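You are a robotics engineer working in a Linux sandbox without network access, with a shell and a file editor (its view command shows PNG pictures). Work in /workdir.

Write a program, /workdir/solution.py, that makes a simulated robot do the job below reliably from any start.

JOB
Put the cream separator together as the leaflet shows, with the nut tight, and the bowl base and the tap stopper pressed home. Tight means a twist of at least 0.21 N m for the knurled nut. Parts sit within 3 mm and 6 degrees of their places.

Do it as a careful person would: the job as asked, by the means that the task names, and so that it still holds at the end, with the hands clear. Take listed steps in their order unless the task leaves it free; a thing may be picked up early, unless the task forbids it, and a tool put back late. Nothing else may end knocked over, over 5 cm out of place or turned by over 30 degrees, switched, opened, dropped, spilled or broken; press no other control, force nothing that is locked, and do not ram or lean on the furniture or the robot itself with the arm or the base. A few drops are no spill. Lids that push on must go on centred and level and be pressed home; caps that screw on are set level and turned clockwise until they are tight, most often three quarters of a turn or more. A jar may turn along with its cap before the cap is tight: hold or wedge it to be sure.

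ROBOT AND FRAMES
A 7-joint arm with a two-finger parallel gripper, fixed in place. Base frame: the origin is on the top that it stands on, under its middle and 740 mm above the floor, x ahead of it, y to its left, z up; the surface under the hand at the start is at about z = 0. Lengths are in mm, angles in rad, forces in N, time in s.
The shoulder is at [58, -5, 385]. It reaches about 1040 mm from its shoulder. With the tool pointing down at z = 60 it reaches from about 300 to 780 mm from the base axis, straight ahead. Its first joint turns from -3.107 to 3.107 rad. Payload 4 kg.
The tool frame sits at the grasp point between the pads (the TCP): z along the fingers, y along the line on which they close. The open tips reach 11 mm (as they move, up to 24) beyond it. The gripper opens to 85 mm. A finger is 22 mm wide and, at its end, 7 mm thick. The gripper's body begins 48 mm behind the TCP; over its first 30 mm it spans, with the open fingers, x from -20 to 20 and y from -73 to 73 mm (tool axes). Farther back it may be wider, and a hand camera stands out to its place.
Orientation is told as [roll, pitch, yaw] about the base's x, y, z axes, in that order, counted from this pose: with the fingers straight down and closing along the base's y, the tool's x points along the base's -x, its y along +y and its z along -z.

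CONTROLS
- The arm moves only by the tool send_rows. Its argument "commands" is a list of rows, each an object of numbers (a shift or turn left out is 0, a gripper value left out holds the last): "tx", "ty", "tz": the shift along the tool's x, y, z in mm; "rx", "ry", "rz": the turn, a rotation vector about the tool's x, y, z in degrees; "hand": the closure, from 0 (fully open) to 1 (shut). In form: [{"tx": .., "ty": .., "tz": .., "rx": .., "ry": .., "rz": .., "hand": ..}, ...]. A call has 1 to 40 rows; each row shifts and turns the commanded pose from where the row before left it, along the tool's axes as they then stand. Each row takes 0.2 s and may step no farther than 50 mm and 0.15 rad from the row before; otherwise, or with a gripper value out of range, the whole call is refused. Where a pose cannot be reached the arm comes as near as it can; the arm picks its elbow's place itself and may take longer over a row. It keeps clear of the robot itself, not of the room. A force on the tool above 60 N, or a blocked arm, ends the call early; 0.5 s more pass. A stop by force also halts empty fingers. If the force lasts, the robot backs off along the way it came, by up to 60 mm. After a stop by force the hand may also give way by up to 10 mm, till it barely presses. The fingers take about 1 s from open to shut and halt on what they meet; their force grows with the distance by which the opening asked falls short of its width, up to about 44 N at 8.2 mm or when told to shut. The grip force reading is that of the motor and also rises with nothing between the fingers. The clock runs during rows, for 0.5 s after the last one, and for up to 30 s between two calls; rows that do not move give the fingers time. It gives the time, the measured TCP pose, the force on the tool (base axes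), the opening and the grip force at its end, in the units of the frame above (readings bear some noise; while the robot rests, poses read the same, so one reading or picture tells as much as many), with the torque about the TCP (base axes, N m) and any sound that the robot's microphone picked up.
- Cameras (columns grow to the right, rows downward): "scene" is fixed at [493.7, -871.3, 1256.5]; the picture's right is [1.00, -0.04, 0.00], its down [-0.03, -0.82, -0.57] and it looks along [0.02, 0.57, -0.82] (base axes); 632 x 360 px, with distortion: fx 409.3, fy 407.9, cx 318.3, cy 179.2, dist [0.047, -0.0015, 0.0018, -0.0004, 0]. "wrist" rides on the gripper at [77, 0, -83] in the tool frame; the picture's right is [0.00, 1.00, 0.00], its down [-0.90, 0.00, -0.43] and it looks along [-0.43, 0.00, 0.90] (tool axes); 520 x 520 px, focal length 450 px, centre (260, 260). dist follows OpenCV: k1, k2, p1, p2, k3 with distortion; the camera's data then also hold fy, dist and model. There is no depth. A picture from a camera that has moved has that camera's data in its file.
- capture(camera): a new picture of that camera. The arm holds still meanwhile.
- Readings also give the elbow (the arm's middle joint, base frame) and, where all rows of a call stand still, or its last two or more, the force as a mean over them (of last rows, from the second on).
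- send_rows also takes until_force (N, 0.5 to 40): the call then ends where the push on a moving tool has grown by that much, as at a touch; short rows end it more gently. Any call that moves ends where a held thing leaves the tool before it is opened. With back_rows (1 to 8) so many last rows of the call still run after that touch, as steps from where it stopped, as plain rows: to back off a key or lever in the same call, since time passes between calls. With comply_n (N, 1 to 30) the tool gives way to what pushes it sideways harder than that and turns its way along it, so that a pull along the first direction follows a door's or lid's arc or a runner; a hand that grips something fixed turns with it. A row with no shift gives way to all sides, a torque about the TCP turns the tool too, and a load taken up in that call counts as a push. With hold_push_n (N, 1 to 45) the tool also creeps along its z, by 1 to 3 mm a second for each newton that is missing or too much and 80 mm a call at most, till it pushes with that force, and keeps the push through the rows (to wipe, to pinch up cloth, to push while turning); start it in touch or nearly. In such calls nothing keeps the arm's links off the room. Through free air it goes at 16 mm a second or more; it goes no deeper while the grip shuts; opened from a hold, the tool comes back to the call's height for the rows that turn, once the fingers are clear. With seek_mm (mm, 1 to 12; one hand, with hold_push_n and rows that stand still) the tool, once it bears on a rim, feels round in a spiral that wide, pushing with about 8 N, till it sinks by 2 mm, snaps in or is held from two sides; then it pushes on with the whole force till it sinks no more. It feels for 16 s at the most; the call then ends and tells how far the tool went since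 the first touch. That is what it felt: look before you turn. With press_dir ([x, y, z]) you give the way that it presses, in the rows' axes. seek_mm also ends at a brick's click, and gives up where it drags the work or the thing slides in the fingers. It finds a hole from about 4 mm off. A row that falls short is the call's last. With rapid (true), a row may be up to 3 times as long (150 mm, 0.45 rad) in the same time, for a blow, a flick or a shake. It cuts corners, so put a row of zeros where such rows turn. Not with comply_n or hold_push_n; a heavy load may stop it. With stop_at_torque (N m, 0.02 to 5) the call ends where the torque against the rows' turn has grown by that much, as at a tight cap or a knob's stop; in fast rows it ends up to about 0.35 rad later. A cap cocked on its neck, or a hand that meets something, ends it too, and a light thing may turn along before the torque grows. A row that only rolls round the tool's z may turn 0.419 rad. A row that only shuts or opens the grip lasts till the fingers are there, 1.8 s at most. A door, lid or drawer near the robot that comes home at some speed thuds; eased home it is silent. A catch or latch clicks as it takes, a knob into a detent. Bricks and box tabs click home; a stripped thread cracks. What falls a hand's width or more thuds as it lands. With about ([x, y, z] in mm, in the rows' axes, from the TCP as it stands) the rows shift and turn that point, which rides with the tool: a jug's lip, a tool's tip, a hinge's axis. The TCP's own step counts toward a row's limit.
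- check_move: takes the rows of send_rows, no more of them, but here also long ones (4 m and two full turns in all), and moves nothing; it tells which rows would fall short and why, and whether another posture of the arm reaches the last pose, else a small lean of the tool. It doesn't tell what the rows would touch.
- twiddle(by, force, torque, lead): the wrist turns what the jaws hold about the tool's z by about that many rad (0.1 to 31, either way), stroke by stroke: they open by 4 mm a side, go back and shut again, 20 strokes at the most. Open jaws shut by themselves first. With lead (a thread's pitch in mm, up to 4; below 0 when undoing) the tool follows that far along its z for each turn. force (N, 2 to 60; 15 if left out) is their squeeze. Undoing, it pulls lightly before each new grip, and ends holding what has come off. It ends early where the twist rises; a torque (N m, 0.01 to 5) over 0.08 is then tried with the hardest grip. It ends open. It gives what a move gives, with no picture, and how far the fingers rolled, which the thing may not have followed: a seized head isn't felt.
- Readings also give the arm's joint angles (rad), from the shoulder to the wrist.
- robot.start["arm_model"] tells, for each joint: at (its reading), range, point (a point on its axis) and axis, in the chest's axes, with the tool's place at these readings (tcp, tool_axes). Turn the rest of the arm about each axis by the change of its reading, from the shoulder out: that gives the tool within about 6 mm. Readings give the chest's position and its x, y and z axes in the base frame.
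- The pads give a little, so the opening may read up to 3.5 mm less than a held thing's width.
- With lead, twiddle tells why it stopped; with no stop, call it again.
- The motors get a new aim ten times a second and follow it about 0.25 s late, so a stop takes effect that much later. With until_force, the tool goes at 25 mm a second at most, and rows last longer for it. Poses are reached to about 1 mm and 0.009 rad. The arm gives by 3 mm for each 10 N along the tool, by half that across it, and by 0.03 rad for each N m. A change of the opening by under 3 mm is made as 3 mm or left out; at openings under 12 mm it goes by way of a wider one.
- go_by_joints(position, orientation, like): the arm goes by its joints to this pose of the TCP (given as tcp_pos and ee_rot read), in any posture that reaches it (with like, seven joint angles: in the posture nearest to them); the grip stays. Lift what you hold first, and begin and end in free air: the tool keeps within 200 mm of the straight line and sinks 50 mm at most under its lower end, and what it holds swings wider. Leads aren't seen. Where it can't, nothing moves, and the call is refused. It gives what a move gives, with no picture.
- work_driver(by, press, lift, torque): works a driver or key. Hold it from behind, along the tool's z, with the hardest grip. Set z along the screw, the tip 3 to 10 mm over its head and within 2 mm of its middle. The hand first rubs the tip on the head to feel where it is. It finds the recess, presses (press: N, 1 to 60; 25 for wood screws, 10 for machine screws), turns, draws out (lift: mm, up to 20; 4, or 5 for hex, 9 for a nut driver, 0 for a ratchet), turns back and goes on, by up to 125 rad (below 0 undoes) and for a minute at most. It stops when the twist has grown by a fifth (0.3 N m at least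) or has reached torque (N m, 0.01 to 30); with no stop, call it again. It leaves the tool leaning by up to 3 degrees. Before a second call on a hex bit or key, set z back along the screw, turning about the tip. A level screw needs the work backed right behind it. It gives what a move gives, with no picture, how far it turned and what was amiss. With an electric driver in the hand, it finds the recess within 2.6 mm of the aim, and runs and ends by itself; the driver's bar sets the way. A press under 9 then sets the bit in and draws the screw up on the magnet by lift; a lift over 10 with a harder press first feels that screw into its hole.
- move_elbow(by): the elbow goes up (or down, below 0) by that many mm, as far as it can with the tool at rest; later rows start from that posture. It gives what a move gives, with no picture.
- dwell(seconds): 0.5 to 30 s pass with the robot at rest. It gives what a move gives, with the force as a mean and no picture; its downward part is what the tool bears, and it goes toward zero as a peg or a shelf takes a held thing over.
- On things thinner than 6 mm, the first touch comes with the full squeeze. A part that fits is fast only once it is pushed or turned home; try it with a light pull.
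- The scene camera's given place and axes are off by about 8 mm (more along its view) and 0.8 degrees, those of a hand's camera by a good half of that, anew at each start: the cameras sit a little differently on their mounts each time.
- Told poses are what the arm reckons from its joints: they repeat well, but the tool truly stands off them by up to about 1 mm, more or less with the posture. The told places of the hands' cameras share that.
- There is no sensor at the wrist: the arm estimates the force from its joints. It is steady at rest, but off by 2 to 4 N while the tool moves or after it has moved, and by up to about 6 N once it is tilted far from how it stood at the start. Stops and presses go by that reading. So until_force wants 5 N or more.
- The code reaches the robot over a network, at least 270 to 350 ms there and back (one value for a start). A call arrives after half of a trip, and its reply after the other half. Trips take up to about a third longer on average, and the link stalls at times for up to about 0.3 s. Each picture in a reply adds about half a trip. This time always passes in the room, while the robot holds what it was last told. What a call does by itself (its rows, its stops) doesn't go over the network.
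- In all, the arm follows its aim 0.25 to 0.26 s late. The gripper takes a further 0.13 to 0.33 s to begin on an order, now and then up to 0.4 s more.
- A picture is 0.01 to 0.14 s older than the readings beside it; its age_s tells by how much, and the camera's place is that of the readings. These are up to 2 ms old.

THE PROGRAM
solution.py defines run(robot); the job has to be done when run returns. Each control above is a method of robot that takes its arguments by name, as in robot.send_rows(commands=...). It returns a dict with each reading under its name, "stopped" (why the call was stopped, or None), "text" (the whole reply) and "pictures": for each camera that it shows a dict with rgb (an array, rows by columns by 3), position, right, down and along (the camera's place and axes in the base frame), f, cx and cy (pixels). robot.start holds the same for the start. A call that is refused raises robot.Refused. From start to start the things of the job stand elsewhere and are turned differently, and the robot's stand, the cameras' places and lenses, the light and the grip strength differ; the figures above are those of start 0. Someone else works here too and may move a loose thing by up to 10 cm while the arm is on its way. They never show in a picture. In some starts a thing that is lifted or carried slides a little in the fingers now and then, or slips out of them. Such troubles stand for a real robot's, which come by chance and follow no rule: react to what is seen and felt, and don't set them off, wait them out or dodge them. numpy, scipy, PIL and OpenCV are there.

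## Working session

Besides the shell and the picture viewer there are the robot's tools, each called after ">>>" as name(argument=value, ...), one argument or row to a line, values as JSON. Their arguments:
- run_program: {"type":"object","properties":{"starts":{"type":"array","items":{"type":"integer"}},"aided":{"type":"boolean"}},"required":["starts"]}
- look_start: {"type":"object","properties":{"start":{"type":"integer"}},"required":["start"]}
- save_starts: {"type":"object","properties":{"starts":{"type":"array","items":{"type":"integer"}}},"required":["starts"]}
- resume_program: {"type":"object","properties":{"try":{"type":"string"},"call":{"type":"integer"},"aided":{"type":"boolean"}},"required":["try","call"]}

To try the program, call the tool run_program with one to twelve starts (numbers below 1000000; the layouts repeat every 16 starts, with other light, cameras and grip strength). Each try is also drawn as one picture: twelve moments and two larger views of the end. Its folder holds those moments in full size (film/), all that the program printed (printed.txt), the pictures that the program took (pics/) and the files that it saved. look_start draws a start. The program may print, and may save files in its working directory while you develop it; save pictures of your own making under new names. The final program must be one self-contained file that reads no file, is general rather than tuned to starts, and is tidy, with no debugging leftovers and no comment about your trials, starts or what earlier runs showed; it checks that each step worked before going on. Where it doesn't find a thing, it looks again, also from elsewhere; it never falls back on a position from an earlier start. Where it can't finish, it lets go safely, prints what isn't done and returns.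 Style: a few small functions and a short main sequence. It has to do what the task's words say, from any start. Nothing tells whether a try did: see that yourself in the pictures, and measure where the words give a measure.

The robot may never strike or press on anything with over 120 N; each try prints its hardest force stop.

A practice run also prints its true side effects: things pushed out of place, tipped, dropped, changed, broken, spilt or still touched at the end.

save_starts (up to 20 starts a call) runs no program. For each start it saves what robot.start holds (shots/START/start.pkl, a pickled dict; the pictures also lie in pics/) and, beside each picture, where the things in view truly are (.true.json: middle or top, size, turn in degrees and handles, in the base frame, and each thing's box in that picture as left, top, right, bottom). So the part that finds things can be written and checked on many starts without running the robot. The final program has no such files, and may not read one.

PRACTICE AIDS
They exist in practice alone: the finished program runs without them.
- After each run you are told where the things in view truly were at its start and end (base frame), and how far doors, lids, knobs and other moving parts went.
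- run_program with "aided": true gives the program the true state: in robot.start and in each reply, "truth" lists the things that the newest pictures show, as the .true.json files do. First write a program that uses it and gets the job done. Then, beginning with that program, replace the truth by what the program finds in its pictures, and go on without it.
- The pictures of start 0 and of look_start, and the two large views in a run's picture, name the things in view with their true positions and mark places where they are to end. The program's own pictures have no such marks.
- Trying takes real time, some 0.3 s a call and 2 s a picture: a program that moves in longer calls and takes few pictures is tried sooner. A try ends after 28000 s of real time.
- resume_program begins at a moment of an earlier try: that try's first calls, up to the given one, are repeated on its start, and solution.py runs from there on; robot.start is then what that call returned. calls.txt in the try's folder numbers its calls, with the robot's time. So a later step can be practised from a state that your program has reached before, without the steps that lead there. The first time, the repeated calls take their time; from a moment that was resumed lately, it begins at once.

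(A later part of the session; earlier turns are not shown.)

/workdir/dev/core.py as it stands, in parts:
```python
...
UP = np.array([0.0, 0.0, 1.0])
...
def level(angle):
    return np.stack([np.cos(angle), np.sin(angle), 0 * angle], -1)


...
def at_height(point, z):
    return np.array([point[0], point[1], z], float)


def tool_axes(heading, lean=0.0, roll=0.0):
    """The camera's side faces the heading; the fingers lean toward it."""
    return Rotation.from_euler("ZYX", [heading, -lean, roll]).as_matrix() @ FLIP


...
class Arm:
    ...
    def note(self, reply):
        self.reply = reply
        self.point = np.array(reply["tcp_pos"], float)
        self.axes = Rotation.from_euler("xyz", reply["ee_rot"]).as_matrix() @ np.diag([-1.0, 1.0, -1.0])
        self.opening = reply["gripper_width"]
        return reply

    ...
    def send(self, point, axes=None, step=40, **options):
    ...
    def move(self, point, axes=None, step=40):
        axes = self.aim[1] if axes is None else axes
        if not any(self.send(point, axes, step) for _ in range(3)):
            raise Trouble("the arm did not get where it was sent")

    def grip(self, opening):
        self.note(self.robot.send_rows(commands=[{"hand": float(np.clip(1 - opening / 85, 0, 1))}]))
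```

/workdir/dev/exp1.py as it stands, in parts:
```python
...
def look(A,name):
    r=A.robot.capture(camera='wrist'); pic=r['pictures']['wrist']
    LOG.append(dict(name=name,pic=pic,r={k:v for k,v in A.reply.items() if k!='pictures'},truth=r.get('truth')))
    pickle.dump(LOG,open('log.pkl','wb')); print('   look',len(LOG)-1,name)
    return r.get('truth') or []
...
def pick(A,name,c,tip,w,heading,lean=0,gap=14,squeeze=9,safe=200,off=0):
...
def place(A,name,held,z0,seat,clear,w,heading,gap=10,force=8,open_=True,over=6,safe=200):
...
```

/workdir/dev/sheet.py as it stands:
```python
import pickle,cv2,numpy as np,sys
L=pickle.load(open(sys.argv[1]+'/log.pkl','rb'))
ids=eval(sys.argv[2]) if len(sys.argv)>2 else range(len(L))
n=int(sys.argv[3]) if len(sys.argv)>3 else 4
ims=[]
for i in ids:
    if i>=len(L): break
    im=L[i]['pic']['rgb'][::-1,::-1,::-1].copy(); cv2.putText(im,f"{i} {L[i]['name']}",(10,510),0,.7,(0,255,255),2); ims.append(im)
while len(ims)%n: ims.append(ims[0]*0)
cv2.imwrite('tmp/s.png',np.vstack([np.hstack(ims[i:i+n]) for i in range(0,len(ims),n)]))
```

>>> resume_program(
  try="010_start0",
  call=25,
  aided=true,
)

```text
start 0: the program ran to its end; ended at 125 s after 70 calls; force stops 0; side effects: none; picture: runs/015_start0/film.png
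truly, at the start (base frame, mm): sealing ring middle [333.0, -416.0, 20.0], turned 48.0 degrees; milk distributor middle [424.0, 105.0, 28.0], turned 39.0 degrees; bowl disc middle [389.0, -361.0, 27.0], turned 48.0 degrees; bowl disc middle [441.0, -303.0, 27.0], turned 48.0 degrees; bowl disc middle [493.0, -245.0, 27.0], turned 48.0 degrees; bowl disc middle [546.0, -187.0, 27.0], turned 48.0 degrees; bowl disc middle [333.0, -311.0, 27.0], turned 48.0 degrees; bowl disc middle [385.0, -253.0, 27.0], turned 48.0 degrees; bowl disc middle [437.0, -195.0, 27.0], turned 48.0 degrees; top disc middle [489.0, -137.0, 31.0], turned 48.0 degrees; bowl hood middle [584.0, -52.0, 34.0], turned 51.0 degrees; milk spout middle [567.0, 176.0, 21.0], turned -72.0 degrees; cream spout middle [765.0, 391.0, 23.0], turned 140.0 degrees; float chamber middle [381.0, -66.0, 19.0], turned 47.0 degrees; float middle [901.0, 200.0, 12.0], turned 141.0 degrees; milk tank middle [244.0, -152.0, 37.0], turned 47.0 degrees
truly, at the end (base frame, mm): sealing ring middle [324.0, -428.0, 15.0], turned 75.0 degrees; milk distributor middle [424.0, 105.0, 28.0], turned 39.0 degrees; bowl disc middle [389.0, -361.0, 27.0], turned 48.0 degrees; bowl disc middle [441.0, -303.0, 27.0], turned 48.0 degrees; bowl disc middle [493.0, -245.0, 27.0], turned 48.0 degrees; bowl disc middle [546.0, -187.0, 27.0], turned 48.0 degrees; bowl disc middle [333.0, -311.0, 27.0], turned 48.0 degrees; bowl disc middle [385.0, -253.0, 27.0], turned 48.0 degrees; bowl disc middle [437.0, -195.0, 27.0], turned 48.0 degrees; top disc middle [489.0, -137.0, 31.0], turned 48.0 degrees; bowl hood middle [584.0, -52.0, 34.0], turned 51.0 degrees; milk spout middle [567.0, 176.0, 21.0], turned -72.0 degrees; cream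 spout middle [765.0, 391.0, 23.0], turned 140.0 degrees; float chamber middle [381.0, -66.0, 19.0], turned 47.0 degrees; float middle [901.0, 200.0, 12.0], turned 141.0 degrees; milk tank middle [244.0, -152.0, 37.0], turned 47.0 degrees
grip       t=67.5 p=[ 348.  -451.    38.5] F=[-1.4, -0.4, -0.8] M=[0.13, -0.21, 0.06] w=4.5 g=40.3 stop=False 
   look 3 sealing ring gripped
   TRUTH sealing ring [328.0, -423.0, 20.0] 63.0 0 [18.0, 22.0]
lifted     t=70.6 p=[ 347.  -451.2   89.7] F=[-2.2, -0.6, -1.8] M=[0.14, -0.31, -0.07] w=4.5 g=39.8 stop=False 
   look 4 held
   TRUTH sealing ring [328.0, -423.0, 72.0] 63.0 0 [69.0, 74.0]
   REL [ -7.58 -33.01  -1.01]
   look 5 back
   TRUTH sealing ring [329.0, -423.0, 20.0] 63.0 0 [18.0, 22.0]
sealing ring down t=82.9 p=[ 343.4 -457.5   36.6] F=[-0.9, 0.1, -0.3] M=[-0.06, -0.09, 0.1] w=14.7 g=0.1 stop=False 
   post [634.38  -0.59   1.27   2.49] [-1.676, 1.492, -0.911, 1.052, 0.368, 1.206, 1.946]
grip       t=84.5 p=[ 343.4 -457.5   36.5] F=[-0.3, 0.0, -1.0] M=[0.03, -0.06, -0.01] w=6.3 g=42.4 stop=False 
   look 6 sealing ring gripped
   TRUTH sealing ring [324.0, -428.0, 20.0] 74.0 3 [16.0, 25.0]
lifted     t=87.8 p=[ 344.1 -456.9   90.4] F=[-1.0, -1.1, 0.0] M=[-0.02, -0.12, -0.09] w=6.3 g=42.2 stop=False 
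   look 7 held
   TRUTH sealing ring [325.0, -428.0, 74.0] 74.0 3 [70.0, 79.0]
   REL [ -7.01 -33.44  -2.4 ]
   look 8 back
   TRUTH sealing ring [324.0, -429.0, 15.0] 75.0 12 [3.0, 27.0]
sealing ring down t=99.6 p=[ 344.7 -457.6   42.3] F=[-1.6, 0.5, -1.0] M=[0.02, -0.23, -0.01] w=14.7 g=0.0 stop=False 
   post [633.35  -0.59   1.27   2.49] [-1.674, 1.484, -0.911, 1.052, 0.363, 1.21, 1.941]
grip       t=101.0 p=[ 344.5 -457.1   42.1] F=[-1.2, 0.1, -1.3] M=[0.0, -0.18, -0.04] w=0.0 g=35.4 stop=False 
   look 9 sealing ring gripped
   TRUTH sealing ring [324.0, -429.0, 15.0] 75.0 11 [4.0, 27.0]
lifted     t=103.9 p=[ 344.9 -457.    90.3] F=[-0.8, 0.0, -1.3] M=[-0.04, -0.27, -0.15] w=0.0 g=35.1 stop=False 
   look 10 held
   TRUTH sealing ring [324.0, -428.0, 15.0] 75.0 11 [3.0, 27.0]
   REL [ -8.25 -34.94  56.59]
   look 11 above
   TRUTH sealing ring [324.0, -428.0, 15.0] 75.0 11 [3.0, 27.0]
a          t=115.6 p=[549.2  31.4 183.1] F=[-2.0, -0.8, 1.6] M=[-0.16, -0.25, 0.15] w=0.0 g=35.6 stop=False 
b          t=117.8 p=[547.6  43.2 150.7] F=[0.1, 0.1, -0.7] M=[0.01, 0.0, 0.25] w=0.0 g=35.6 stop=False 
c          t=119.0 p=[548.4  43.  139.9] F=[-1.7, 0.4, 0.9] M=[-0.18, -0.17, 0.06] w=0.0 g=35.8 stop=False 
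   look 12 down
   TRUTH sealing ring [324.0, -428.0, 15.0] 75.0 11 [3.0, 27.0]
   look 13 open
   TRUTH sealing ring [324.0, -428.0, 15.0] 75.0 11 [3.0, 27.0]
   look 14 placed
   TRUTH sealing ring [324.0, -428.0, 15.0] 75.0 11 [3.0, 27.0]
```

```bash
cd /workdir && cat > dev/pp.sh <<'E'
grep -v "  post\|  look\|^lifted" runs/$1*/printed.txt | sed 's/ M=[^]]*]//' | cut -c1-${2:-150}
E
chmod +x dev/pp.sh; dev/pp.sh 015
```

```text
sealing ring down t=49.5 p=[ 351.6 -446.5   40.6] F=[-1.2, 0.7, 1.0] w=14.3 g=0.0 stop=False 
grip       t=51.1 p=[ 351.4 -446.3   40.4] F=[-1.1, 0.7, 0.9] w=5.6 g=41.8 stop=False 
   TRUTH sealing ring [330.0, -419.0, 21.0] 55.0 1 [18.0, 23.0]
   TRUTH sealing ring [331.0, -419.0, 70.0] 55.0 1 [68.0, 73.0]
   REL [ -9.39 -33.78   1.28]
   TRUTH sealing ring [331.0, -419.0, 20.0] 55.0 0 [18.0, 22.0]
sealing ring down t=65.9 p=[ 348.2 -451.    38.3] F=[-1.3, -0.4, -0.9] w=14.7 g=0.0 stop=False 
grip       t=67.5 p=[ 348.  -451.    38.5] F=[-1.4, -0.4, -0.8] w=4.5 g=40.3 stop=False 
   TRUTH sealing ring [328.0, -423.0, 20.0] 63.0 0 [18.0, 22.0]
   TRUTH sealing ring [328.0, -423.0, 72.0] 63.0 0 [69.0, 74.0]
   REL [ -7.58 -33.01  -1.01]
   TRUTH sealing ring [329.0, -423.0, 20.0] 63.0 0 [18.0, 22.0]
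sealing ring down t=82.9 p=[ 343.4 -457.5   36.6] F=[-0.9, 0.1, -0.3] w=14.7 g=0.1 stop=False 
grip       t=84.5 p=[ 343.4 -457.5   36.5] F=[-0.3, 0.0, -1.0] w=6.3 g=42.4 stop=False 
   TRUTH sealing ring [324.0, -428.0, 20.0] 74.0 3 [16.0, 25.0]
   TRUTH sealing ring [325.0, -428.0, 74.0] 74.0 3 [70.0, 79.0]
   REL [ -7.01 -33.44  -2.4 ]
   TRUTH sealing ring [324.0, -429.0, 15.0] 75.0 12 [3.0, 27.0]
sealing ring down t=99.6 p=[ 344.7 -457.6   42.3] F=[-1.6, 0.5, -1.0] w=14.7 g=0.0 stop=False 
grip       t=101.0 p=[ 344.5 -457.1   42.1] F=[-1.2, 0.1, -1.3] w=0.0 g=35.4 stop=False 
   TRUTH sealing ring [324.0, -429.0, 15.0] 75.0 11 [4.0, 27.0]
   TRUTH sealing ring [324.0, -428.0, 15.0] 75.0 11 [3.0, 27.0]
   REL [ -8.25 -34.94  56.59]
   TRUTH sealing ring [324.0, -428.0, 15.0] 75.0 11 [3.0, 27.0]
a          t=115.6 p=[549.2  31.4 183.1] F=[-2.0, -0.8, 1.6] w=0.0 g=35.6 stop=False 
b          t=117.8 p=[547.6  43.2 150.7] F=[0.1, 0.1, -0.7] w=0.0 g=35.6 stop=False 
c          t=119.0 p=[548.4  43.  139.9] F=[-1.7, 0.4, 0.9] w=0.0 g=35.8 stop=False 
   TRUTH sealing ring [324.0, -428.0, 15.0] 75.0 11 [3.0, 27.0]
   TRUTH sealing ring [324.0, -428.0, 15.0] 75.0 11 [3.0, 27.0]
   TRUTH sealing ring [324.0, -428.0, 15.0] 75.0 11 [3.0, 27.0]
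```

```bash
cd /workdir && cat dev/core.py dev/exp1.py > solution.py; cat >> solution.py <<'E'
def run(robot):
    global say,tell
    A=Arm(robot)
    hd=np.radians(48); c=np.array([332.81,-416.37,0]); lean=0.7
    h=pick(A,'sealing ring',c+level(hd)*9,22,6,hd,lean=lean,gap=9,squeeze=6,off=34,safe=90)
    T=look(A,'held'); tell(T,'sealing ring')
    t=[t for t in T if t['name']=='sealing ring'][0]
    off=A.axes.T@(np.array(t['centre'])-A.point)
    R=tool_axes(1.7,lean); p=H+UP*70-R@off
    A.move(at_height(A.point,200)); A.move(at_height(p,200),R); A.move(p+UP*90); tell(look(A,'above'),'sealing ring')
    A.move(p+UP*70-level(1.7)*12); A.send(p+UP*40-level(1.7)*12,until_force=5); say(A,'a');  A.send(p+UP*8,until_force=5); say(A,'b'); A.send(p-UP*3,until_force=5); say(A,'c')
    tell(look(A,'down'),'sealing ring'); A.grip(16); tell(look(A,'open'),'sealing ring'); q=A.point
    A.move(q+UP*40-level(1.7)*15); A.move(q+UP*100-level(1.7)*15);tell(look(A,'placed'),'sealing ring')
    c=(423.78,104.66)
    for k in range(2):
        h=pick(A,'milk distributor',c,35,18,-0.8,gap=20)
        if A.opening>14: break
        A.move([400,60,250]); T=look(A,'find')
        c=[t['centre'] for t in T if t['name']=='milk distributor'][0]; print('moved to',c)
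    place(A,'milk distributor',h,0,65,85,18,0.1)
    D=[(545.2,-187.6),(493.1,-245.6),(440.9,-303.5),(388.6,-361.5),(332.2,-310.7),(384.5,-252.7),(436.6,-194.8),(488.6,-136.8)]
    s0,t0=say,tell
    for i,xy in enumerate(D):
        say,tell=((lambda *a:0),(lambda *a:0)) if i<7 else (s0,t0)
        nm='bowl disc' if i<7 else 'top disc'
        h=pick(A,nm,xy,17,60,np.radians(3),gap=12)
        place(A,nm,h,20,max(72+4*i,84),150-max(72+4*i,84),60,0.1,gap=8,over=0 if i<4 else 4)
        tell(look(A,'x') if i==7 else [],'bowl disc')
    h=pick(A,'bowl hood',(584,-52.15),57,42,0,gap=14)
    place(A,'bowl hood',h,0,65,90,42,0.1)
    h=pick(A,'nut',(824.2,99.4),3.5,28,0.13,lean=0.2,gap=16)
    place(A,'nut',h,0,136,25,28,0.1,force=6)
E
```

```text
(no output)
```

>>> resume_program(
  try="010_start0",
  call=25,
  aided=true,
)

```text
start 0: the program ran to its end; ended at 380 s after 214 calls; force stops 0; side effects: none; picture: runs/016_start0/film.png
truly, at the start (base frame, mm): sealing ring middle [333.0, -416.0, 20.0], turned 48.0 degrees; milk distributor middle [424.0, 105.0, 28.0], turned 39.0 degrees; bowl disc middle [389.0, -361.0, 27.0], turned 48.0 degrees; bowl disc middle [441.0, -303.0, 27.0], turned 48.0 degrees; bowl disc middle [493.0, -245.0, 27.0], turned 48.0 degrees; bowl disc middle [546.0, -187.0, 27.0], turned 48.0 degrees; bowl disc middle [333.0, -311.0, 27.0], turned 48.0 degrees; bowl disc middle [385.0, -253.0, 27.0], turned 48.0 degrees; bowl disc middle [437.0, -195.0, 27.0], turned 48.0 degrees; top disc middle [489.0, -137.0, 31.0], turned 48.0 degrees; bowl hood middle [584.0, -52.0, 34.0], turned 51.0 degrees; milk spout middle [567.0, 176.0, 21.0], turned -72.0 degrees; cream spout middle [765.0, 391.0, 23.0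], turned 140.0 degrees; float chamber middle [381.0, -66.0, 19.0], turned 47.0 degrees; float middle [901.0, 200.0, 12.0], turned 141.0 degrees; milk tank middle [244.0, -152.0, 37.0], turned 47.0 degrees
truly, at the end (base frame, mm): sealing ring middle [512.0, 45.0, 63.0], turned 96.0 degrees; bowl hood middle [513.0, 46.0, 99.0], turned 57.0 degrees; milk spout middle [567.0, 176.0, 21.0], turned -72.0 degrees; cream spout middle [765.0, 391.0, 23.0], turned 140.0 degrees; float chamber middle [381.0, -66.0, 19.0], turned 47.0 degrees; float middle [901.0, 200.0, 12.0], turned 141.0 degrees; milk tank middle [244.0, -152.0, 37.0], turned 47.0 degrees; bowl base middle [513.0, 46.0, 99.0], turned 33.0 degrees; knurled nut middle [513.0, 46.0, 148.0], turned 32.0 degrees; tap stopper middle [211.0, -296.0, 9.0], turned 7.0 degrees; cream separator leaflet middle [290.0, 208.0, 133.0], turned 45.0 degrees; draining board middle [412.0, -279.0, 18.0], turned 48.0 degrees
08, 0.02] w=58.1 g=26.5 stop=True 
open       t=327.6 p=[512.1  46.3 118.4] F=[-0.6, 0.0, 0.8] M=[0.02, -0.08, 0.02] w=67.9 g=0.0 stop=False 
   look 32 top disc placed
   TRUTH top disc [513.0, 47.0, 112.0] 51.0 0 [101.0, 123.0]
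   look 33 x
   TRUTH bowl disc [513.0, 47.0, 92.0] 50.0 0 [85.0, 99.0]
   TRUTH bowl disc [512.0, 46.0, 88.0] 50.0 0 [81.0, 95.0]
   TRUTH bowl disc [513.0, 46.0, 84.0] 51.0 0 [78.0, 91.0]
   TRUTH bowl disc [512.0, 46.0, 81.0] 52.0 0 [74.0, 88.0]
   TRUTH bowl disc [512.0, 47.0, 96.0] 50.0 0 [89.0, 103.0]
   TRUTH bowl disc [513.0, 47.0, 100.0] 51.0 0 [93.0, 107.0]
   TRUTH bowl disc [513.0, 47.0, 104.0] 51.0 0 [97.0, 111.0]
bowl hood down t=337.8 p=[583.8 -52.1  79.2] F=[-1.8, 0.2, -0.2] M=[-0.07, -0.2, 0.09] w=56.0 g=0.1 stop=False 
   post [528.59  -0.     0.66   0.1 ] [-0.045, 0.923, 0.094, 1.569, -0.122, 0.654, 0.194]
grip       t=339.4 p=[584.  -52.1  79.5] F=[-1.6, 0.0, 0.0] M=[-0.05, -0.21, 0.08] w=42.0 g=35.0 stop=False 
   look 34 bowl hood gripped
   TRUTH bowl hood [584.0, -52.0, 34.0] 51.0 0 [0.0, 68.0]
lifted     t=342.9 p=[583.6 -51.5 200.3] F=[-1.3, -1.1, -1.5] M=[0.09, -0.08, -0.16] w=42.0 g=35.5 stop=False 
   look 35 bowl hood held
   TRUTH bowl hood [512.0, 46.0, 189.0] 57.0 0 [155.0, 223.0]
   expect z 144.37147279962852 post [461.71   0.     0.63  -0.  ] [0.152, 0.531, 0.079, 1.747, -0.054, 0.862, 0.049]
seat       t=351.8 p=[512.4  45.7 144.3] F=[-2.6, -0.7, 0.1] M=[-0.04, -0.24, -0.01] w=42.0 g=35.4 stop=True 
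open       t=353.2 p=[512.4  45.6 144.3] F=[-2.0, -0.7, -0.4] M=[-0.04, -0.24, -0.01] w=52.1 g=0.0 stop=False 
   look 36 bowl hood placed
   TRUTH bowl hood [513.0, 46.0, 99.0] 57.0 0 [65.0, 133.0]
nut down   t=364.4 p=[818.9  99.2  25.7] F=[-1.5, -0.6, 0.7] M=[-0.06, -0.14, 0.06] w=44.1 g=0.1 stop=False 
   post [708.51  -0.     0.98   0.  ] [0.145, 1.41, 0.068, 0.562, -0.079, 0.976, 0.026]
grip       t=366.2 p=[819.   98.9  26.7] F=[-1.9, -0.1, 0.9] M=[-0.18, -0.2, -0.09] w=29.7 g=41.2 stop=False 
   look 37 nut gripped
lifted     t=369.9 p=[819.   98.7 199. ] F=[-1.5, 0.0, -0.1] M=[-0.08, -0.12, -0.06] w=29.7 g=41.6 stop=False 
   look 38 nut held
   expect z 162.89249255361574 post [398.68   0.     0.33  -0.  ] [0.124, 0.52, 0.037, 2.018, -0.049, 0.401, 0.045]
seat       t=377.1 p=[507.4  45.5 168.6] F=[-1.2, 0.6, 1.3] M=[-0.07, -0.03, 0.08] w=29.7 g=40.6 stop=True 
open       t=378.5 p=[507.4  44.5 168.7] F=[-0.8, 0.9, 0.7] M=[-0.24, -0.04, 0.03] w=38.5 g=0.0 stop=False 
   look 39 nut placed
```

```bash
cd /workdir && dev/pp.sh 016 | head -20; grep look runs/016*/printed.txt | tail -8; tail -3 runs/016*/calls.txt
```

```text
sealing ring down t=49.5 p=[ 354.  -444.3   40.5] F=[-1.4, 0.5, 0.9] w=14.3 g=0.1 stop=False 
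grip       t=51.2 p=[ 353.9 -444.    40.4] F=[-1.4, 0.6, 0.8] w=5.9 g=41.5 stop=False 
   TRUTH sealing ring [334.0, -416.0, 22.0] 47.0 3 [18.0, 26.0]
   TRUTH sealing ring [334.0, -416.0, 72.0] 47.0 3 [68.0, 76.0]
   TRUTH sealing ring [511.0, 46.0, 158.0] 96.0 4 [154.0, 162.0]
a          t=64.4 p=[547.7  30.7 126.5] F=[-1.1, 1.3, 1.3] w=5.9 g=42.6 stop=False 
b          t=66.6 p=[545.7  42.7  95.7] F=[-1.8, -0.7, 0.4] w=5.9 g=41.6 stop=False 
c          t=67.9 p=[546.   42.1  91.5] F=[-3.5, 0.1, 0.5] w=5.9 g=42.6 stop=True 
   TRUTH sealing ring [511.0, 46.0, 74.0] 96.0 4 [69.0, 78.0]
   TRUTH sealing ring [512.0, 45.0, 63.0] 96.0 0 [61.0, 65.0]
   TRUTH sealing ring [512.0, 45.0, 63.0] 96.0 0 [61.0, 65.0]
milk distributor down t=84.3 p=[423.6 104.6  59.6] F=[-0.8, -0.4, 0.6] w=38.1 g=0.1 stop=False 
grip       t=86.2 p=[423.6 104.7  59.9] F=[-0.8, -0.2, 0.4] w=20.6 g=43.2 stop=False 
   TRUTH milk distributor [424.0, 105.0, 28.0] 39.0 0 [0.0, 55.0]
   TRUTH milk distributor [513.0, 46.0, 177.0] 90.0 0 [150.0, 205.0]
   expect z 124.39337940912696 post [459.16   0.     0.58  -0.  ] [0.204, 0.574, 0.157, 1.773, -0.119, 0.801, 0.106]
seat       t=99.0 p=[512.4  45.7 125.8] F=[-2.1, -0.1, 0.1] w=20.6 g=43.3 stop=True 
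open       t=100.8 p=[512.5  45.8 125.7] F=[-1.6, -0.2, -0.8] w=27.6 g=0.0 stop=False 
   TRUTH milk distributor [513.0, 46.0, 94.0] 90.0 0 [66.0, 121.0]
   expect z 100.0192272145598 post [457.2    0.     0.53  -0.  ] [0.18, 0.653, 0.12, 1.808, -0.113, 0.688, 0.106]
   look 32 top disc placed
   look 33 x
   look 34 bowl hood gripped
   look 35 bowl hood held
   look 36 bowl hood placed
   look 37 nut gripped
   look 38 nut held
   look 39 nut placed
237 378.5 s send_rows
238 379.7 s send_rows
239 380.0 s capture
```

```bash
cd /workdir && cat dev/core.py dev/exp1.py > solution.py; cat >> solution.py <<'E'
def run(robot):
    A=Arm(robot)
    R=tool_axes(0.1)
    A.grip(42); A.move(H+UP*200,R); look(A,'nut sits')
    A.move(H+UP*(143+23.5),R); look(A,'around')
    for k in range(5):
        r=A.note(robot.twiddle(by=6.28,force=20,torque=0.3,lead=1.5)); print(r['text'][:700].replace('\n',' | ')); say(A,'tw'); look(A,'tw')
        if r['stopped']: break
E
```

```text
(no output)
```

>>> resume_program(
  try="016_start0",
  call=239,
  aided=true,
)

```text
start 0: the program ran to its end; ended at 542 s after 15 calls; force stops 0; side effects: none; picture: runs/017_start0/film.png
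truly, at the start (base frame, mm): sealing ring middle [333.0, -416.0, 20.0], turned 48.0 degrees; milk distributor middle [424.0, 105.0, 28.0], turned 39.0 degrees; bowl disc middle [389.0, -361.0, 27.0], turned 48.0 degrees; bowl disc middle [441.0, -303.0, 27.0], turned 48.0 degrees; bowl disc middle [493.0, -245.0, 27.0], turned 48.0 degrees; bowl disc middle [546.0, -187.0, 27.0], turned 48.0 degrees; bowl disc middle [333.0, -311.0, 27.0], turned 48.0 degrees; bowl disc middle [385.0, -253.0, 27.0], turned 48.0 degrees; bowl disc middle [437.0, -195.0, 27.0], turned 48.0 degrees; top disc middle [489.0, -137.0, 31.0], turned 48.0 degrees; bowl hood middle [584.0, -52.0, 34.0], turned 51.0 degrees; milk spout middle [567.0, 176.0, 21.0], turned -72.0 degrees; cream spout middle [765.0, 391.0, 23.0], turned 140.0 degrees; float chamber middle [381.0, -66.0, 19.0], turned 47.0 degrees; float middle [901.0, 200.0, 12.0], turned 141.0 degrees; milk tank middle [244.0, -152.0, 37.0], turned 47.0 degrees
truly, at the end (base frame, mm): sealing ring middle [512.0, 45.0, 63.0], turned 96.0 degrees; bowl hood middle [513.0, 46.0, 99.0], turned 57.0 degrees; milk spout middle [567.0, 176.0, 21.0], turned -72.0 degrees; cream spout middle [765.0, 391.0, 23.0], turned 140.0 degrees; float chamber middle [381.0, -66.0, 19.0], turned 47.0 degrees; float middle [901.0, 200.0, 12.0], turned 141.0 degrees; milk tank middle [244.0, -152.0, 37.0], turned 47.0 degrees; bowl base middle [513.0, 46.0, 99.0], turned 33.0 degrees; knurled nut middle [513.0, 46.0, 141.0], turned 37.0 degrees; tap stopper middle [211.0, -296.0, 9.0], turned 7.0 degrees; cream separator leaflet middle [290.0, 208.0, 133.0], turned 45.0 degrees; draining board middle [412.0, -279.0, 18.0], turned 48.0 degrees
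fingers rolled': 6.283, 'strokes': 3}
   look 2 tw
clock: 442.5 | tcp_pos: [513.2, 45.9, 164.2] | ee_rot: [-0.002, 0.0, 0.106] | ft_force: [-3.1, -0.7, 1.1] | mean force: [-3.07, -0.82, 1.1] | moment: [-0.04, -0.39, -0.03] | gripper_width: 44.4 | grip_force: 0.0 | joint angles: [0.628, 0.791, 0.836, 1.822, -0.75, 0.88, -2.466] | elbow: [309.0, 171.8, 677.0] | chest position: [0.0, 0.0, 384.8] | chest axes: [[1.0, 0.0, 0.0], [0.0, 1.0, 0.0], [0.0, 0.0, 1.0]] | fingers rolled: 6.283 | strokes: 3
tw         t=442.5 p=[513.2  45.9 164.2] F=[-3.1, -0.7, 1.1] M=[-0.04, -0.39, -0.03] w=44.4 g=0.0 stop=False {'fingers rolled': 6.283, 'strokes': 3}
   look 3 tw
clock: 475.5 | tcp_pos: [512.9, 46.1, 163.2] | ee_rot: [0.002, -0.004, 0.112] | ft_force: [-0.9, -0.2, 0.5] | mean force: [-0.88, -0.27, 0.51] | moment: [-0.02, -0.1, -0.03] | gripper_width: 44.4 | grip_force: 0.0 | joint angles: [0.62, 0.785, 0.824, 1.829, -0.752, 0.867, -2.456] | elbow: [308.9, 169.0, 678.9] | chest position: [0.0, 0.0, 384.8] | chest axes: [[1.0, 0.0, 0.0], [0.0, 1.0, 0.0], [0.0, 0.0, 1.0]] | fingers rolled: 6.283 | strokes: 3
tw         t=475.5 p=[512.9  46.1 163.2] F=[-0.9, -0.2, 0.5] M=[-0.02, -0.1, -0.03] w=44.4 g=0.0 stop=False {'fingers rolled': 6.283, 'strokes': 3}
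   look 4 tw
clock: 508.5 | tcp_pos: [511.8, 46.1, 162.0] | ee_rot: [-0.003, -0.009, 0.112] | ft_force: [-1.4, -1.1, 0.4] | mean force: [-1.32, -1.22, 0.35] | moment: [0.02, -0.15, -0.11] | gripper_width: 44.4 | grip_force: 0.1 | joint angles: [0.627, 0.785, 0.826, 1.838, -0.756, 0.855, -2.456] | elbow: [308.0, 171.2, 678.9] | chest position: [0.0, 0.0, 384.8] | chest axes: [[1.0, 0.0, 0.0], [0.0, 1.0, 0.0], [0.0, 0.0, 1.0]] | fingers rolled: 6.283 | strokes: 3
tw         t=508.5 p=[511.8  46.1 162. ] F=[-1.4, -1.1, 0.4] M=[0.02, -0.15, -0.11] w=44.4 g=0.1 stop=False {'fingers rolled': 6.283, 'strokes': 3}
   look 5 tw
clock: 541.9 | tcp_pos: [512.1, 46.0, 160.6] | ee_rot: [-0.01, -0.014, 0.119] | ft_force: [-1.0, -0.6, 0.1] | mean force: [-1.01, -0.56, 0.19] | moment: [0.07, -0.06, -0.06] | gripper_width: 44.1 | grip_force: 0.2 | joint angles: [0.634, 0.787, 0.827, 1.845, -0.759, 0.843, -2.449] | elbow: [307.1, 171.9, 679.0] | chest position: [0.0, 0.0, 384.8] | chest axes: [[1.0, 0.0, 0.0], [0.0, 1.0, 0.0], [0.0, 0.0, 1.0]] | fingers rolled: 6.283 | strokes: 3
tw         t=541.9 p=[512.1  46.  160.6] F=[-1.0, -0.6, 0.1] M=[0.07, -0.06, -0.06] w=44.1 g=0.2 stop=False {'fingers rolled': 6.283, 'strokes': 3}
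   look 6 tw
```

```bash
cd /workdir && cat dev/core.py dev/exp1.py > solution.py; cat >> solution.py <<'E'
def run(robot):
    A=Arm(robot)
    for k in range(2):
        r=A.note(robot.twiddle(by=20,force=20,torque=0.3,lead=1.5)); print(r['text'][:900].replace('\n',' | ')); say(A,'tw'); look(A,'tw')
    A.aim=A.point,A.axes
    A.move(H+UP*220); A.move(H+UP*220,tool_axes(0.1)); look(A,'done')
E
tail -2 runs/017*/calls.txt
```

```text
253 541.9 s twiddle
254 542.2 s capture
```

>>> resume_program(
  try="017_start0",
  call=254,
  aided=true,
)

```text
start 0: the program ran to its end; ended at 603 s after 7 calls; force stops 0; side effects: none; picture: runs/018_start0/film.png
truly, at the start (base frame, mm): sealing ring middle [333.0, -416.0, 20.0], turned 48.0 degrees; milk distributor middle [424.0, 105.0, 28.0], turned 39.0 degrees; bowl disc middle [389.0, -361.0, 27.0], turned 48.0 degrees; bowl disc middle [441.0, -303.0, 27.0], turned 48.0 degrees; bowl disc middle [493.0, -245.0, 27.0], turned 48.0 degrees; bowl disc middle [546.0, -187.0, 27.0], turned 48.0 degrees; bowl disc middle [333.0, -311.0, 27.0], turned 48.0 degrees; bowl disc middle [385.0, -253.0, 27.0], turned 48.0 degrees; bowl disc middle [437.0, -195.0, 27.0], turned 48.0 degrees; top disc middle [489.0, -137.0, 31.0], turned 48.0 degrees; bowl hood middle [584.0, -52.0, 34.0], turned 51.0 degrees; milk spout middle [567.0, 176.0, 21.0], turned -72.0 degrees; cream spout middle [765.0, 391.0, 23.0], turned 140.0 degrees; float chamber middle [381.0, -66.0, 19.0], turned 47.0 degrees; float middle [901.0, 200.0, 12.0], turned 141.0 degrees; milk tank middle [244.0, -152.0, 37.0], turned 47.0 degrees
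truly, at the end (base frame, mm): sealing ring middle [512.0, 45.0, 63.0], turned 96.0 degrees; bowl hood middle [513.0, 46.0, 99.0], turned 57.0 degrees; milk spout middle [567.0, 176.0, 21.0], turned -72.0 degrees; cream spout middle [765.0, 391.0, 23.0], turned 140.0 degrees; float chamber middle [381.0, -66.0, 19.0], turned 47.0 degrees; float middle [901.0, 200.0, 12.0], turned 141.0 degrees; milk tank middle [244.0, -152.0, 37.0], turned 47.0 degrees; bowl base middle [513.0, 46.0, 99.0], turned 33.0 degrees; knurled nut middle [513.0, 46.0, 139.0], turned 21.0 degrees; tap stopper middle [211.0, -296.0, 9.0], turned 7.0 degrees; cream separator leaflet middle [290.0, 208.0, 133.0], turned 45.0 degrees; draining board middle [412.0, -279.0, 18.0], turned 48.0 degrees
clock: 583.6 | tcp_pos: [512.6, 45.9, 159.9] | ee_rot: [-0.014, -0.005, 0.799] | ft_force: [-1.0, 0.1, -0.2] | mean force: [-0.94, 0.18, -0.24] | moment: [-0.13, -0.11, -0.03] | gripper_width: 43.8 | grip_force: 0.2 | joint angles: [0.531, 0.733, 0.653, 1.84, -0.616, 0.766, -1.89] | elbow: [308.9, 138.0, 695.0] | chest position: [0.0, 0.0, 384.8] | chest axes: [[1.0, 0.0, 0.0], [0.0, 1.0, 0.0], [0.0, 0.0, 1.0]] | fingers rolled: 6.126 | strokes: 4 | stopped: the twist at the wrist rose to the torque asked for
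tw         t=583.6 p=[512.6  45.9 159.9] F=[-1.0, 0.1, -0.2] M=[-0.13, -0.11, -0.03] w=43.8 g=0.2 stop=True {'fingers rolled': 6.126, 'strokes': 4}
   look 0 tw
clock: 596.3 | tcp_pos: [512.8, 46.1, 160.0] | ee_rot: [-0.012, -0.007, 0.799] | ft_force: [-0.7, 0.0, 0.2] | mean force: [-0.71, 0.08, 0.18] | moment: [-0.09, -0.14, 0.01] | gripper_width: 44.8 | grip_force: 0.0 | joint angles: [0.531, 0.733, 0.653, 1.838, -0.616, 0.768, -1.89] | elbow: [308.9, 138.0, 695.0] | chest position: [0.0, 0.0, 384.8] | chest axes: [[1.0, 0.0, 0.0], [0.0, 1.0, 0.0], [0.0, 0.0, 1.0]] | fingers rolled: 0.0 | strokes: 2 | stopped: the twist at the wrist rose to the torque asked for
tw         t=596.3 p=[512.8  46.1 160. ] F=[-0.7, 0.0, 0.2] M=[-0.09, -0.14, 0.01] w=44.8 g=0.0 stop=True {'fingers rolled': 0.0, 'strokes': 2}
   look 1 tw
   look 2 done
```

View /workdir/runs/018_start0/film.png

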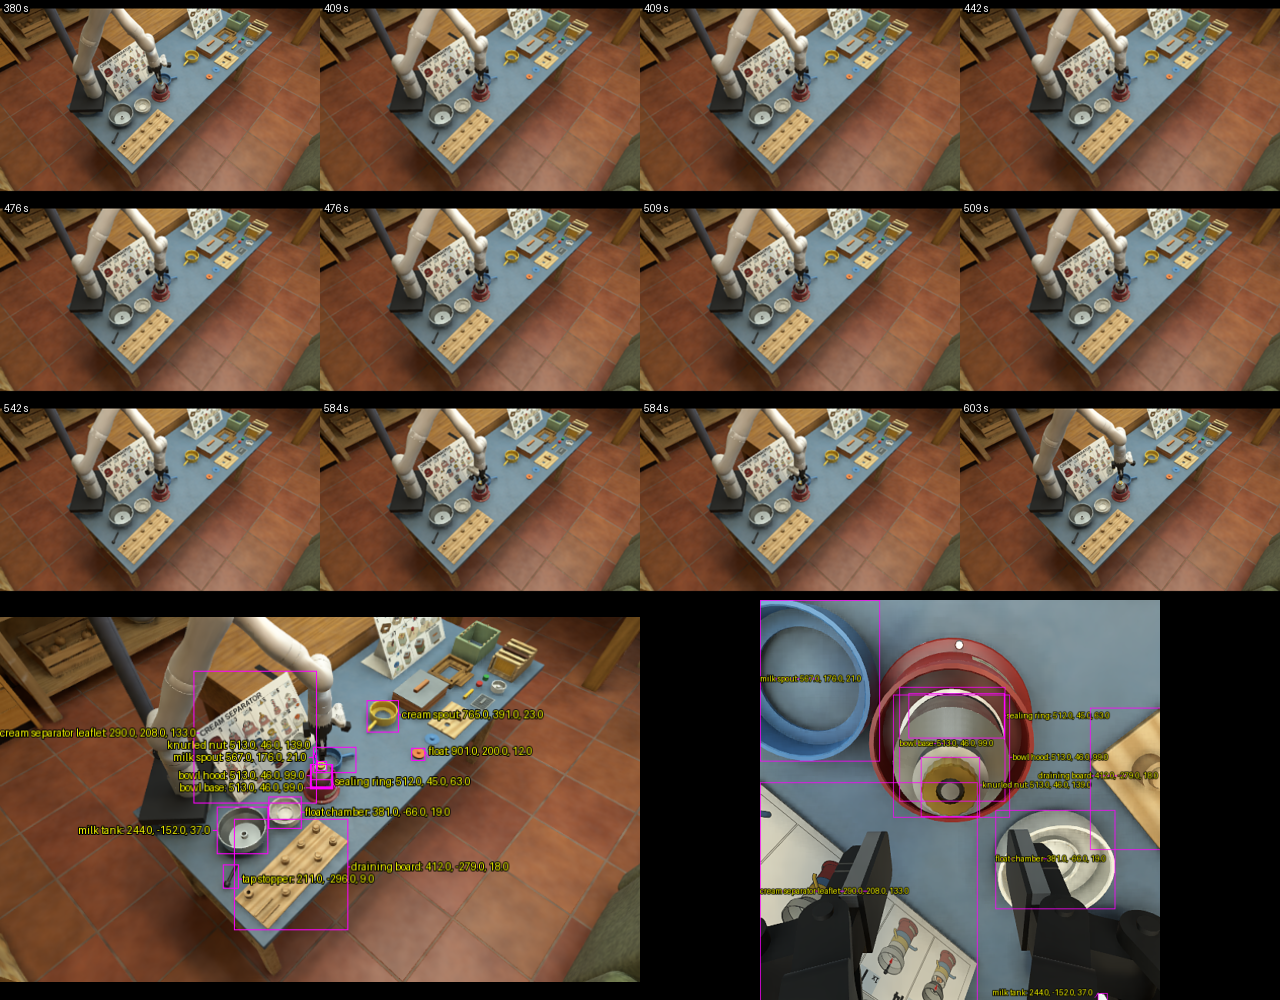

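```bash
cd /workdir && tail -1 runs/018*/calls.txt; cat dev/core.py dev/exp1.py > solution.py; cat >> solution.py <<'E'
def run(robot):
    A=Arm(robot); d=np.radians
    A.move([520,0,400],tool_axes(0))
    for k,hd in enumerate((0,-1.57)):
        A.move([480,-380,620],tool_axes(hd,0.0,0.0)); cv2.imwrite(f'hand{k}.png',robot.capture(camera='scene')['pictures']['scene']['rgb'][...,::-1])
    A.move([520,0,400],tool_axes(0))
    h=pick(A,'milk spout',(539.3,166.5),21.5,5,d(70),gap=13,squeeze=9,off=55,safe=220)
    place(A,'milk spout',h,0,73,80,5,d(70-124.5),gap=9)
    h=pick(A,'cream spout',(783.8,412.4),27,5,d(-8),lean=0.45,gap=13,squeeze=9,off=55,safe=220)
    place(A,'cream spout',h,0,109.5,50,5,d(-8+158.5),gap=9)
    h=pick(A,'float chamber',(380.7,-66.7),19,5,d(-45),gap=13,squeeze=9,off=-55,safe=240)
    place(A,'float chamber',h,0,149.5,30,5,0.1,gap=9)
    h=pick(A,'float',(902.6,200.9),18,13,d(13),lean=0.55,gap=14,safe=240)
    place(A,'float',h,0,159.5,35,13,1.7,gap=9)
    h=pick(A,'milk tank',(243.2,-151.6),48,4,d(-45),gap=14,squeeze=9,off=-78.5,safe=280)
    place(A,'milk tank',h,0,181.5,30,5,0.1,gap=9)
E
```

```text
261 602.8 s capture
```

>>> resume_program(
  try="018_start0",
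  call=261,
  aided=true,
)

```text
start 0: the program crashed; ended at 610 s after 4 calls; force stops 0; side effects: none; picture: runs/019_start0/film.png
truly, at the start (base frame, mm): sealing ring middle [333.0, -416.0, 20.0], turned 48.0 degrees; milk distributor middle [424.0, 105.0, 28.0], turned 39.0 degrees; bowl disc middle [389.0, -361.0, 27.0], turned 48.0 degrees; bowl disc middle [441.0, -303.0, 27.0], turned 48.0 degrees; bowl disc middle [493.0, -245.0, 27.0], turned 48.0 degrees; bowl disc middle [546.0, -187.0, 27.0], turned 48.0 degrees; bowl disc middle [333.0, -311.0, 27.0], turned 48.0 degrees; bowl disc middle [385.0, -253.0, 27.0], turned 48.0 degrees; bowl disc middle [437.0, -195.0, 27.0], turned 48.0 degrees; top disc middle [489.0, -137.0, 31.0], turned 48.0 degrees; bowl hood middle [584.0, -52.0, 34.0], turned 51.0 degrees; milk spout middle [567.0, 176.0, 21.0], turned -72.0 degrees; cream spout middle [765.0, 391.0, 23.0], turned 140.0 degrees; float chamber middle [381.0, -66.0, 19.0], turned 47.0 degrees; float middle [901.0, 200.0, 12.0], turned 141.0 degrees; milk tank middle [244.0, -152.0, 37.0], turned 47.0 degrees
truly, at the end (base frame, mm): sealing ring middle [512.0, 45.0, 63.0], turned 96.0 degrees; bowl hood middle [513.0, 46.0, 99.0], turned 57.0 degrees; milk spout middle [567.0, 176.0, 21.0], turned -72.0 degrees; cream spout middle [765.0, 391.0, 23.0], turned 140.0 degrees; float chamber middle [381.0, -66.0, 19.0], turned 47.0 degrees; float middle [901.0, 200.0, 12.0], turned 141.0 degrees; milk tank middle [244.0, -152.0, 37.0], turned 47.0 degrees; bowl base middle [513.0, 46.0, 99.0], turned 33.0 degrees; knurled nut middle [513.0, 46.0, 139.0], turned 21.0 degrees; tap stopper middle [211.0, -296.0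, 9.0], turned 7.0 degrees
Traceback (most recent call last):
  File "solution.py", line 160, in run
    A.move([480,-380,620],tool_axes(hd,0.0,0.0)); cv2.imwrite(f'hand{k}.png',robot.capture(camera='scene')['pictures']['scene']['rgb'][...,::-1])
    ~~~~~~^^^^^^^^^^^^^^^^^^^^^^^^^^^^^^^^^^^^^^
  File "solution.py", line 113, in move
    raise Trouble("the arm did not get where it was sent")
<run_path>.Trouble: the arm did not get where it was sent
```

```bash
cd /workdir && cut -c1-170 runs/019*/printed.txt | grep -v "look"; python3 dev/sheet.py runs/019_start0 "range(15)" 5; python3 -c "
import cv2,numpy as np
cv2.imwrite('tmp/a.png',cv2.resize(np.hstack([cv2.imread(f'runs/019_start0/hand{k}.png')[60:330,170:470] for k in (0,1)]),None,fx=2.5,fy=2.5,interpolation=cv2.INTER_CUBIC))"
```

```text
Traceback (most recent call last):
  File "solution.py", line 160, in run
    A.move([480,-380,620],tool_axes(hd,0.0,0.0)); cv2.imwrite(f'hand{k}.png',robot.capture(camera='scene')['pictures']['scene']['rgb'][...,::-1])
    ~~~~~~^^^^^^^^^^^^^^^^^^^^^^^^^^^^^^^^^^^^^^
  File "solution.py", line 113, in move
    raise Trouble("the arm did not get where it was sent")
<run_path>.Trouble: the arm did not get where it was sentTraceback (most recent call last):
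  File "/workdir/dev/sheet.py", line 2, in <module>
    L=pickle.load(open(sys.argv[1]+'/log.pkl','rb'))
                  ~~~~^^^^^^^^^^^^^^^^^^^^^^^^^^^^^
FileNotFoundError: [Errno 2] No such file or directory: 'runs/019_start0/log.pkl'
[ WARN:0@0.007] global loadsave.cpp:275 findDecoder imread_('runs/019_start0/hand0.png'): can't open/read file: check file path/integrity
Traceback (most recent call last):
  File "<string>", line 3, in <module>
    cv2.imwrite('tmp/a.png',cv2.resize(np.hstack([cv2.imread(f'runs/019_start0/hand{k}.png')[60:330,170:470] for k in (0,1)]),None,fx=2.5,fy=2.5,interpolation=cv2.INTER_CUBIC))
                                                  ~~~~~~~~~~~~~~~~~~~~~~~~~~~~~~~~~~~~~~~~~~^^^^^^^^^^^^^^^^
TypeError: 'NoneType' object is not subscriptable
```

```bash
cd /workdir && sed -i 's/\[480,-380,620\]/[400,-330,480]/' solution.py
```

```text
(no output)
```

>>> resume_program(
  try="018_start0",
  call=261,
  aided=true,
)

```text
start 0: the program ran to its end; ended at 764 s after 96 calls; force stops 0; side effects: none; picture: runs/020_start0/film.png
truly, at the start (base frame, mm): sealing ring middle [333.0, -416.0, 20.0], turned 48.0 degrees; milk distributor middle [424.0, 105.0, 28.0], turned 39.0 degrees; bowl disc middle [389.0, -361.0, 27.0], turned 48.0 degrees; bowl disc middle [441.0, -303.0, 27.0], turned 48.0 degrees; bowl disc middle [493.0, -245.0, 27.0], turned 48.0 degrees; bowl disc middle [546.0, -187.0, 27.0], turned 48.0 degrees; bowl disc middle [333.0, -311.0, 27.0], turned 48.0 degrees; bowl disc middle [385.0, -253.0, 27.0], turned 48.0 degrees; bowl disc middle [437.0, -195.0, 27.0], turned 48.0 degrees; top disc middle [489.0, -137.0, 31.0], turned 48.0 degrees; bowl hood middle [584.0, -52.0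, 34.0], turned 51.0 degrees; milk spout middle [567.0, 176.0, 21.0], turned -72.0 degrees; cream spout middle [765.0, 391.0, 23.0], turned 140.0 degrees; float chamber middle [381.0, -66.0, 19.0], turned 47.0 degrees; float middle [901.0, 200.0, 12.0], turned 141.0 degrees; milk tank middle [244.0, -152.0, 37.0], turned 47.0 degrees
truly, at the end (base frame, mm): milk spout middle [505.0, 19.0, 92.0], turned 163.0 degrees; cream spout middle [538.0, 61.0, 128.0], turned -58.0 degrees; float chamber middle [514.0, 46.0, 162.0], turned 97.0 degrees; milk tank middle [513.0, 47.0, 210.0], turned 99.0 degrees; tap stopper middle [211.0, -296.0, 9.0], turned 7.0 degrees; cream separator leaflet middle [290.0, 208.0, 133.0], turned 45.0 degrees
float chamber held
   TRUTH float chamber [512.0, 46.0, 197.0] 97.0 0 [178.0, 216.0]
   expect z 192.92168579900803 post [474.62  -0.     0.76  -0.12] [0.171, 0.562, -0.061, 1.737, 0.037, 0.845, -0.15]
seat       t=702.8 p=[508.1 100.4 187. ] F=[-1.2, -0.9, 3.9] M=[-0.06, 0.11, 0.0] w=5.2 g=41.5 stop=False 
open       t=704.6 p=[508.2 100.5 187. ] F=[-0.7, -0.1, -0.1] M=[-0.1, 0.06, -0.01] w=14.0 g=0.0 stop=False 
   look 8 float chamber placed
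   TRUTH float chamber [513.0, 46.0, 162.0] 97.0 0 [143.0, 180.0]
float down t=719.5 p=[890.3 198.   38.8] F=[-1.3, -0.2, -0.2] M=[0.01, -0.1, -0.02] w=26.9 g=0.0 stop=False 
   post [698.46   0.01   0.53  -0.01] [0.223, 1.408, -0.038, 0.663, 0.075, 0.517, -0.049]
grip       t=721.1 p=[890.3 197.8  38.1] F=[-0.9, -0.3, 0.0] M=[-0.03, -0.03, -0.08] w=13.6 g=36.1 stop=False 
   look 9 float gripped
   TRUTH float [901.0, 201.0, 11.0] 142.0 0 [0.0, 23.0]
lifted     t=725.2 p=[889.9 198.5 240.3] F=[-1.3, -1.0, -0.3] M=[-0.02, -0.21, -0.08] w=13.6 g=36.0 stop=False 
   look 10 float held
   TRUTH float [513.0, 43.0, 207.0] -134.0 0 [195.0, 218.0]
   expect z 198.37943697311084 post [499.47  -0.59   1.05   2.35] [-0.803, 0.918, -0.965, 1.621, 0.201, 1.005, 1.627]
seat       t=733.3 p=[514.3  32.4 191. ] F=[-0.1, 0.0, 2.8] M=[-0.15, 0.01, 0.05] w=13.6 g=36.2 stop=False 
open       t=734.7 p=[514.   32.4 190.8] F=[-1.0, 0.3, 3.1] M=[-0.08, 0.03, 0.12] w=22.0 g=0.0 stop=False 
   look 11 float placed
   TRUTH float [515.0, 44.0, 165.0] -133.0 0 [153.0, 176.0]
milk tank down t=748.2 p=[299.1 -96.8  72.8] F=[0.3, 0.8, 0.0] M=[-0.28, 0.16, 0.06] w=18.5 g=0.0 stop=False 
   post 0 [-0.346, 0.738, 0.056, 2.484, 0.429, -0.086, -0.826]
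grip       t=749.8 p=[299.1 -96.8  72.7] F=[0.3, 0.7, 0.1] M=[-0.21, 0.22, 0.05] w=5.2 g=42.1 stop=False 
   look 12 milk tank gripped
   TRUTH milk tank [245.0, -152.0, 37.0] 48.0 0 [0.0, 73.0]
lifted     t=753.7 p=[299.  -95.8 279.9] F=[-0.9, -0.2, -3.2] M=[0.0, -0.13, -0.1] w=5.2 g=42.2 stop=False 
   look 13 milk tank held
   TRUTH milk tank [513.0, 47.0, 247.0] 99.0 0 [209.0, 284.0]
   expect z 253.89337940912696 post [496.43   0.     0.94  -0.17] [-0.176, 0.585, -0.7, 1.625, 0.414, 1.087, -0.539]
seat       t=760.9 p=[503.6 123.6 245.6] F=[0.5, 0.7, -0.9] M=[-0.11, 0.05, 0.04] w=5.2 g=41.9 stop=False 
open       t=762.3 p=[503.8 123.5 245.7] F=[0.7, 0.4, 0.1] M=[-0.12, 0.13, 0.01] w=14.0 g=0.0 stop=False 
   look 14 milk tank placed
   TRUTH milk tank [513.0, 47.0, 210.0] 99.0 0 [173.0, 246.0]
```

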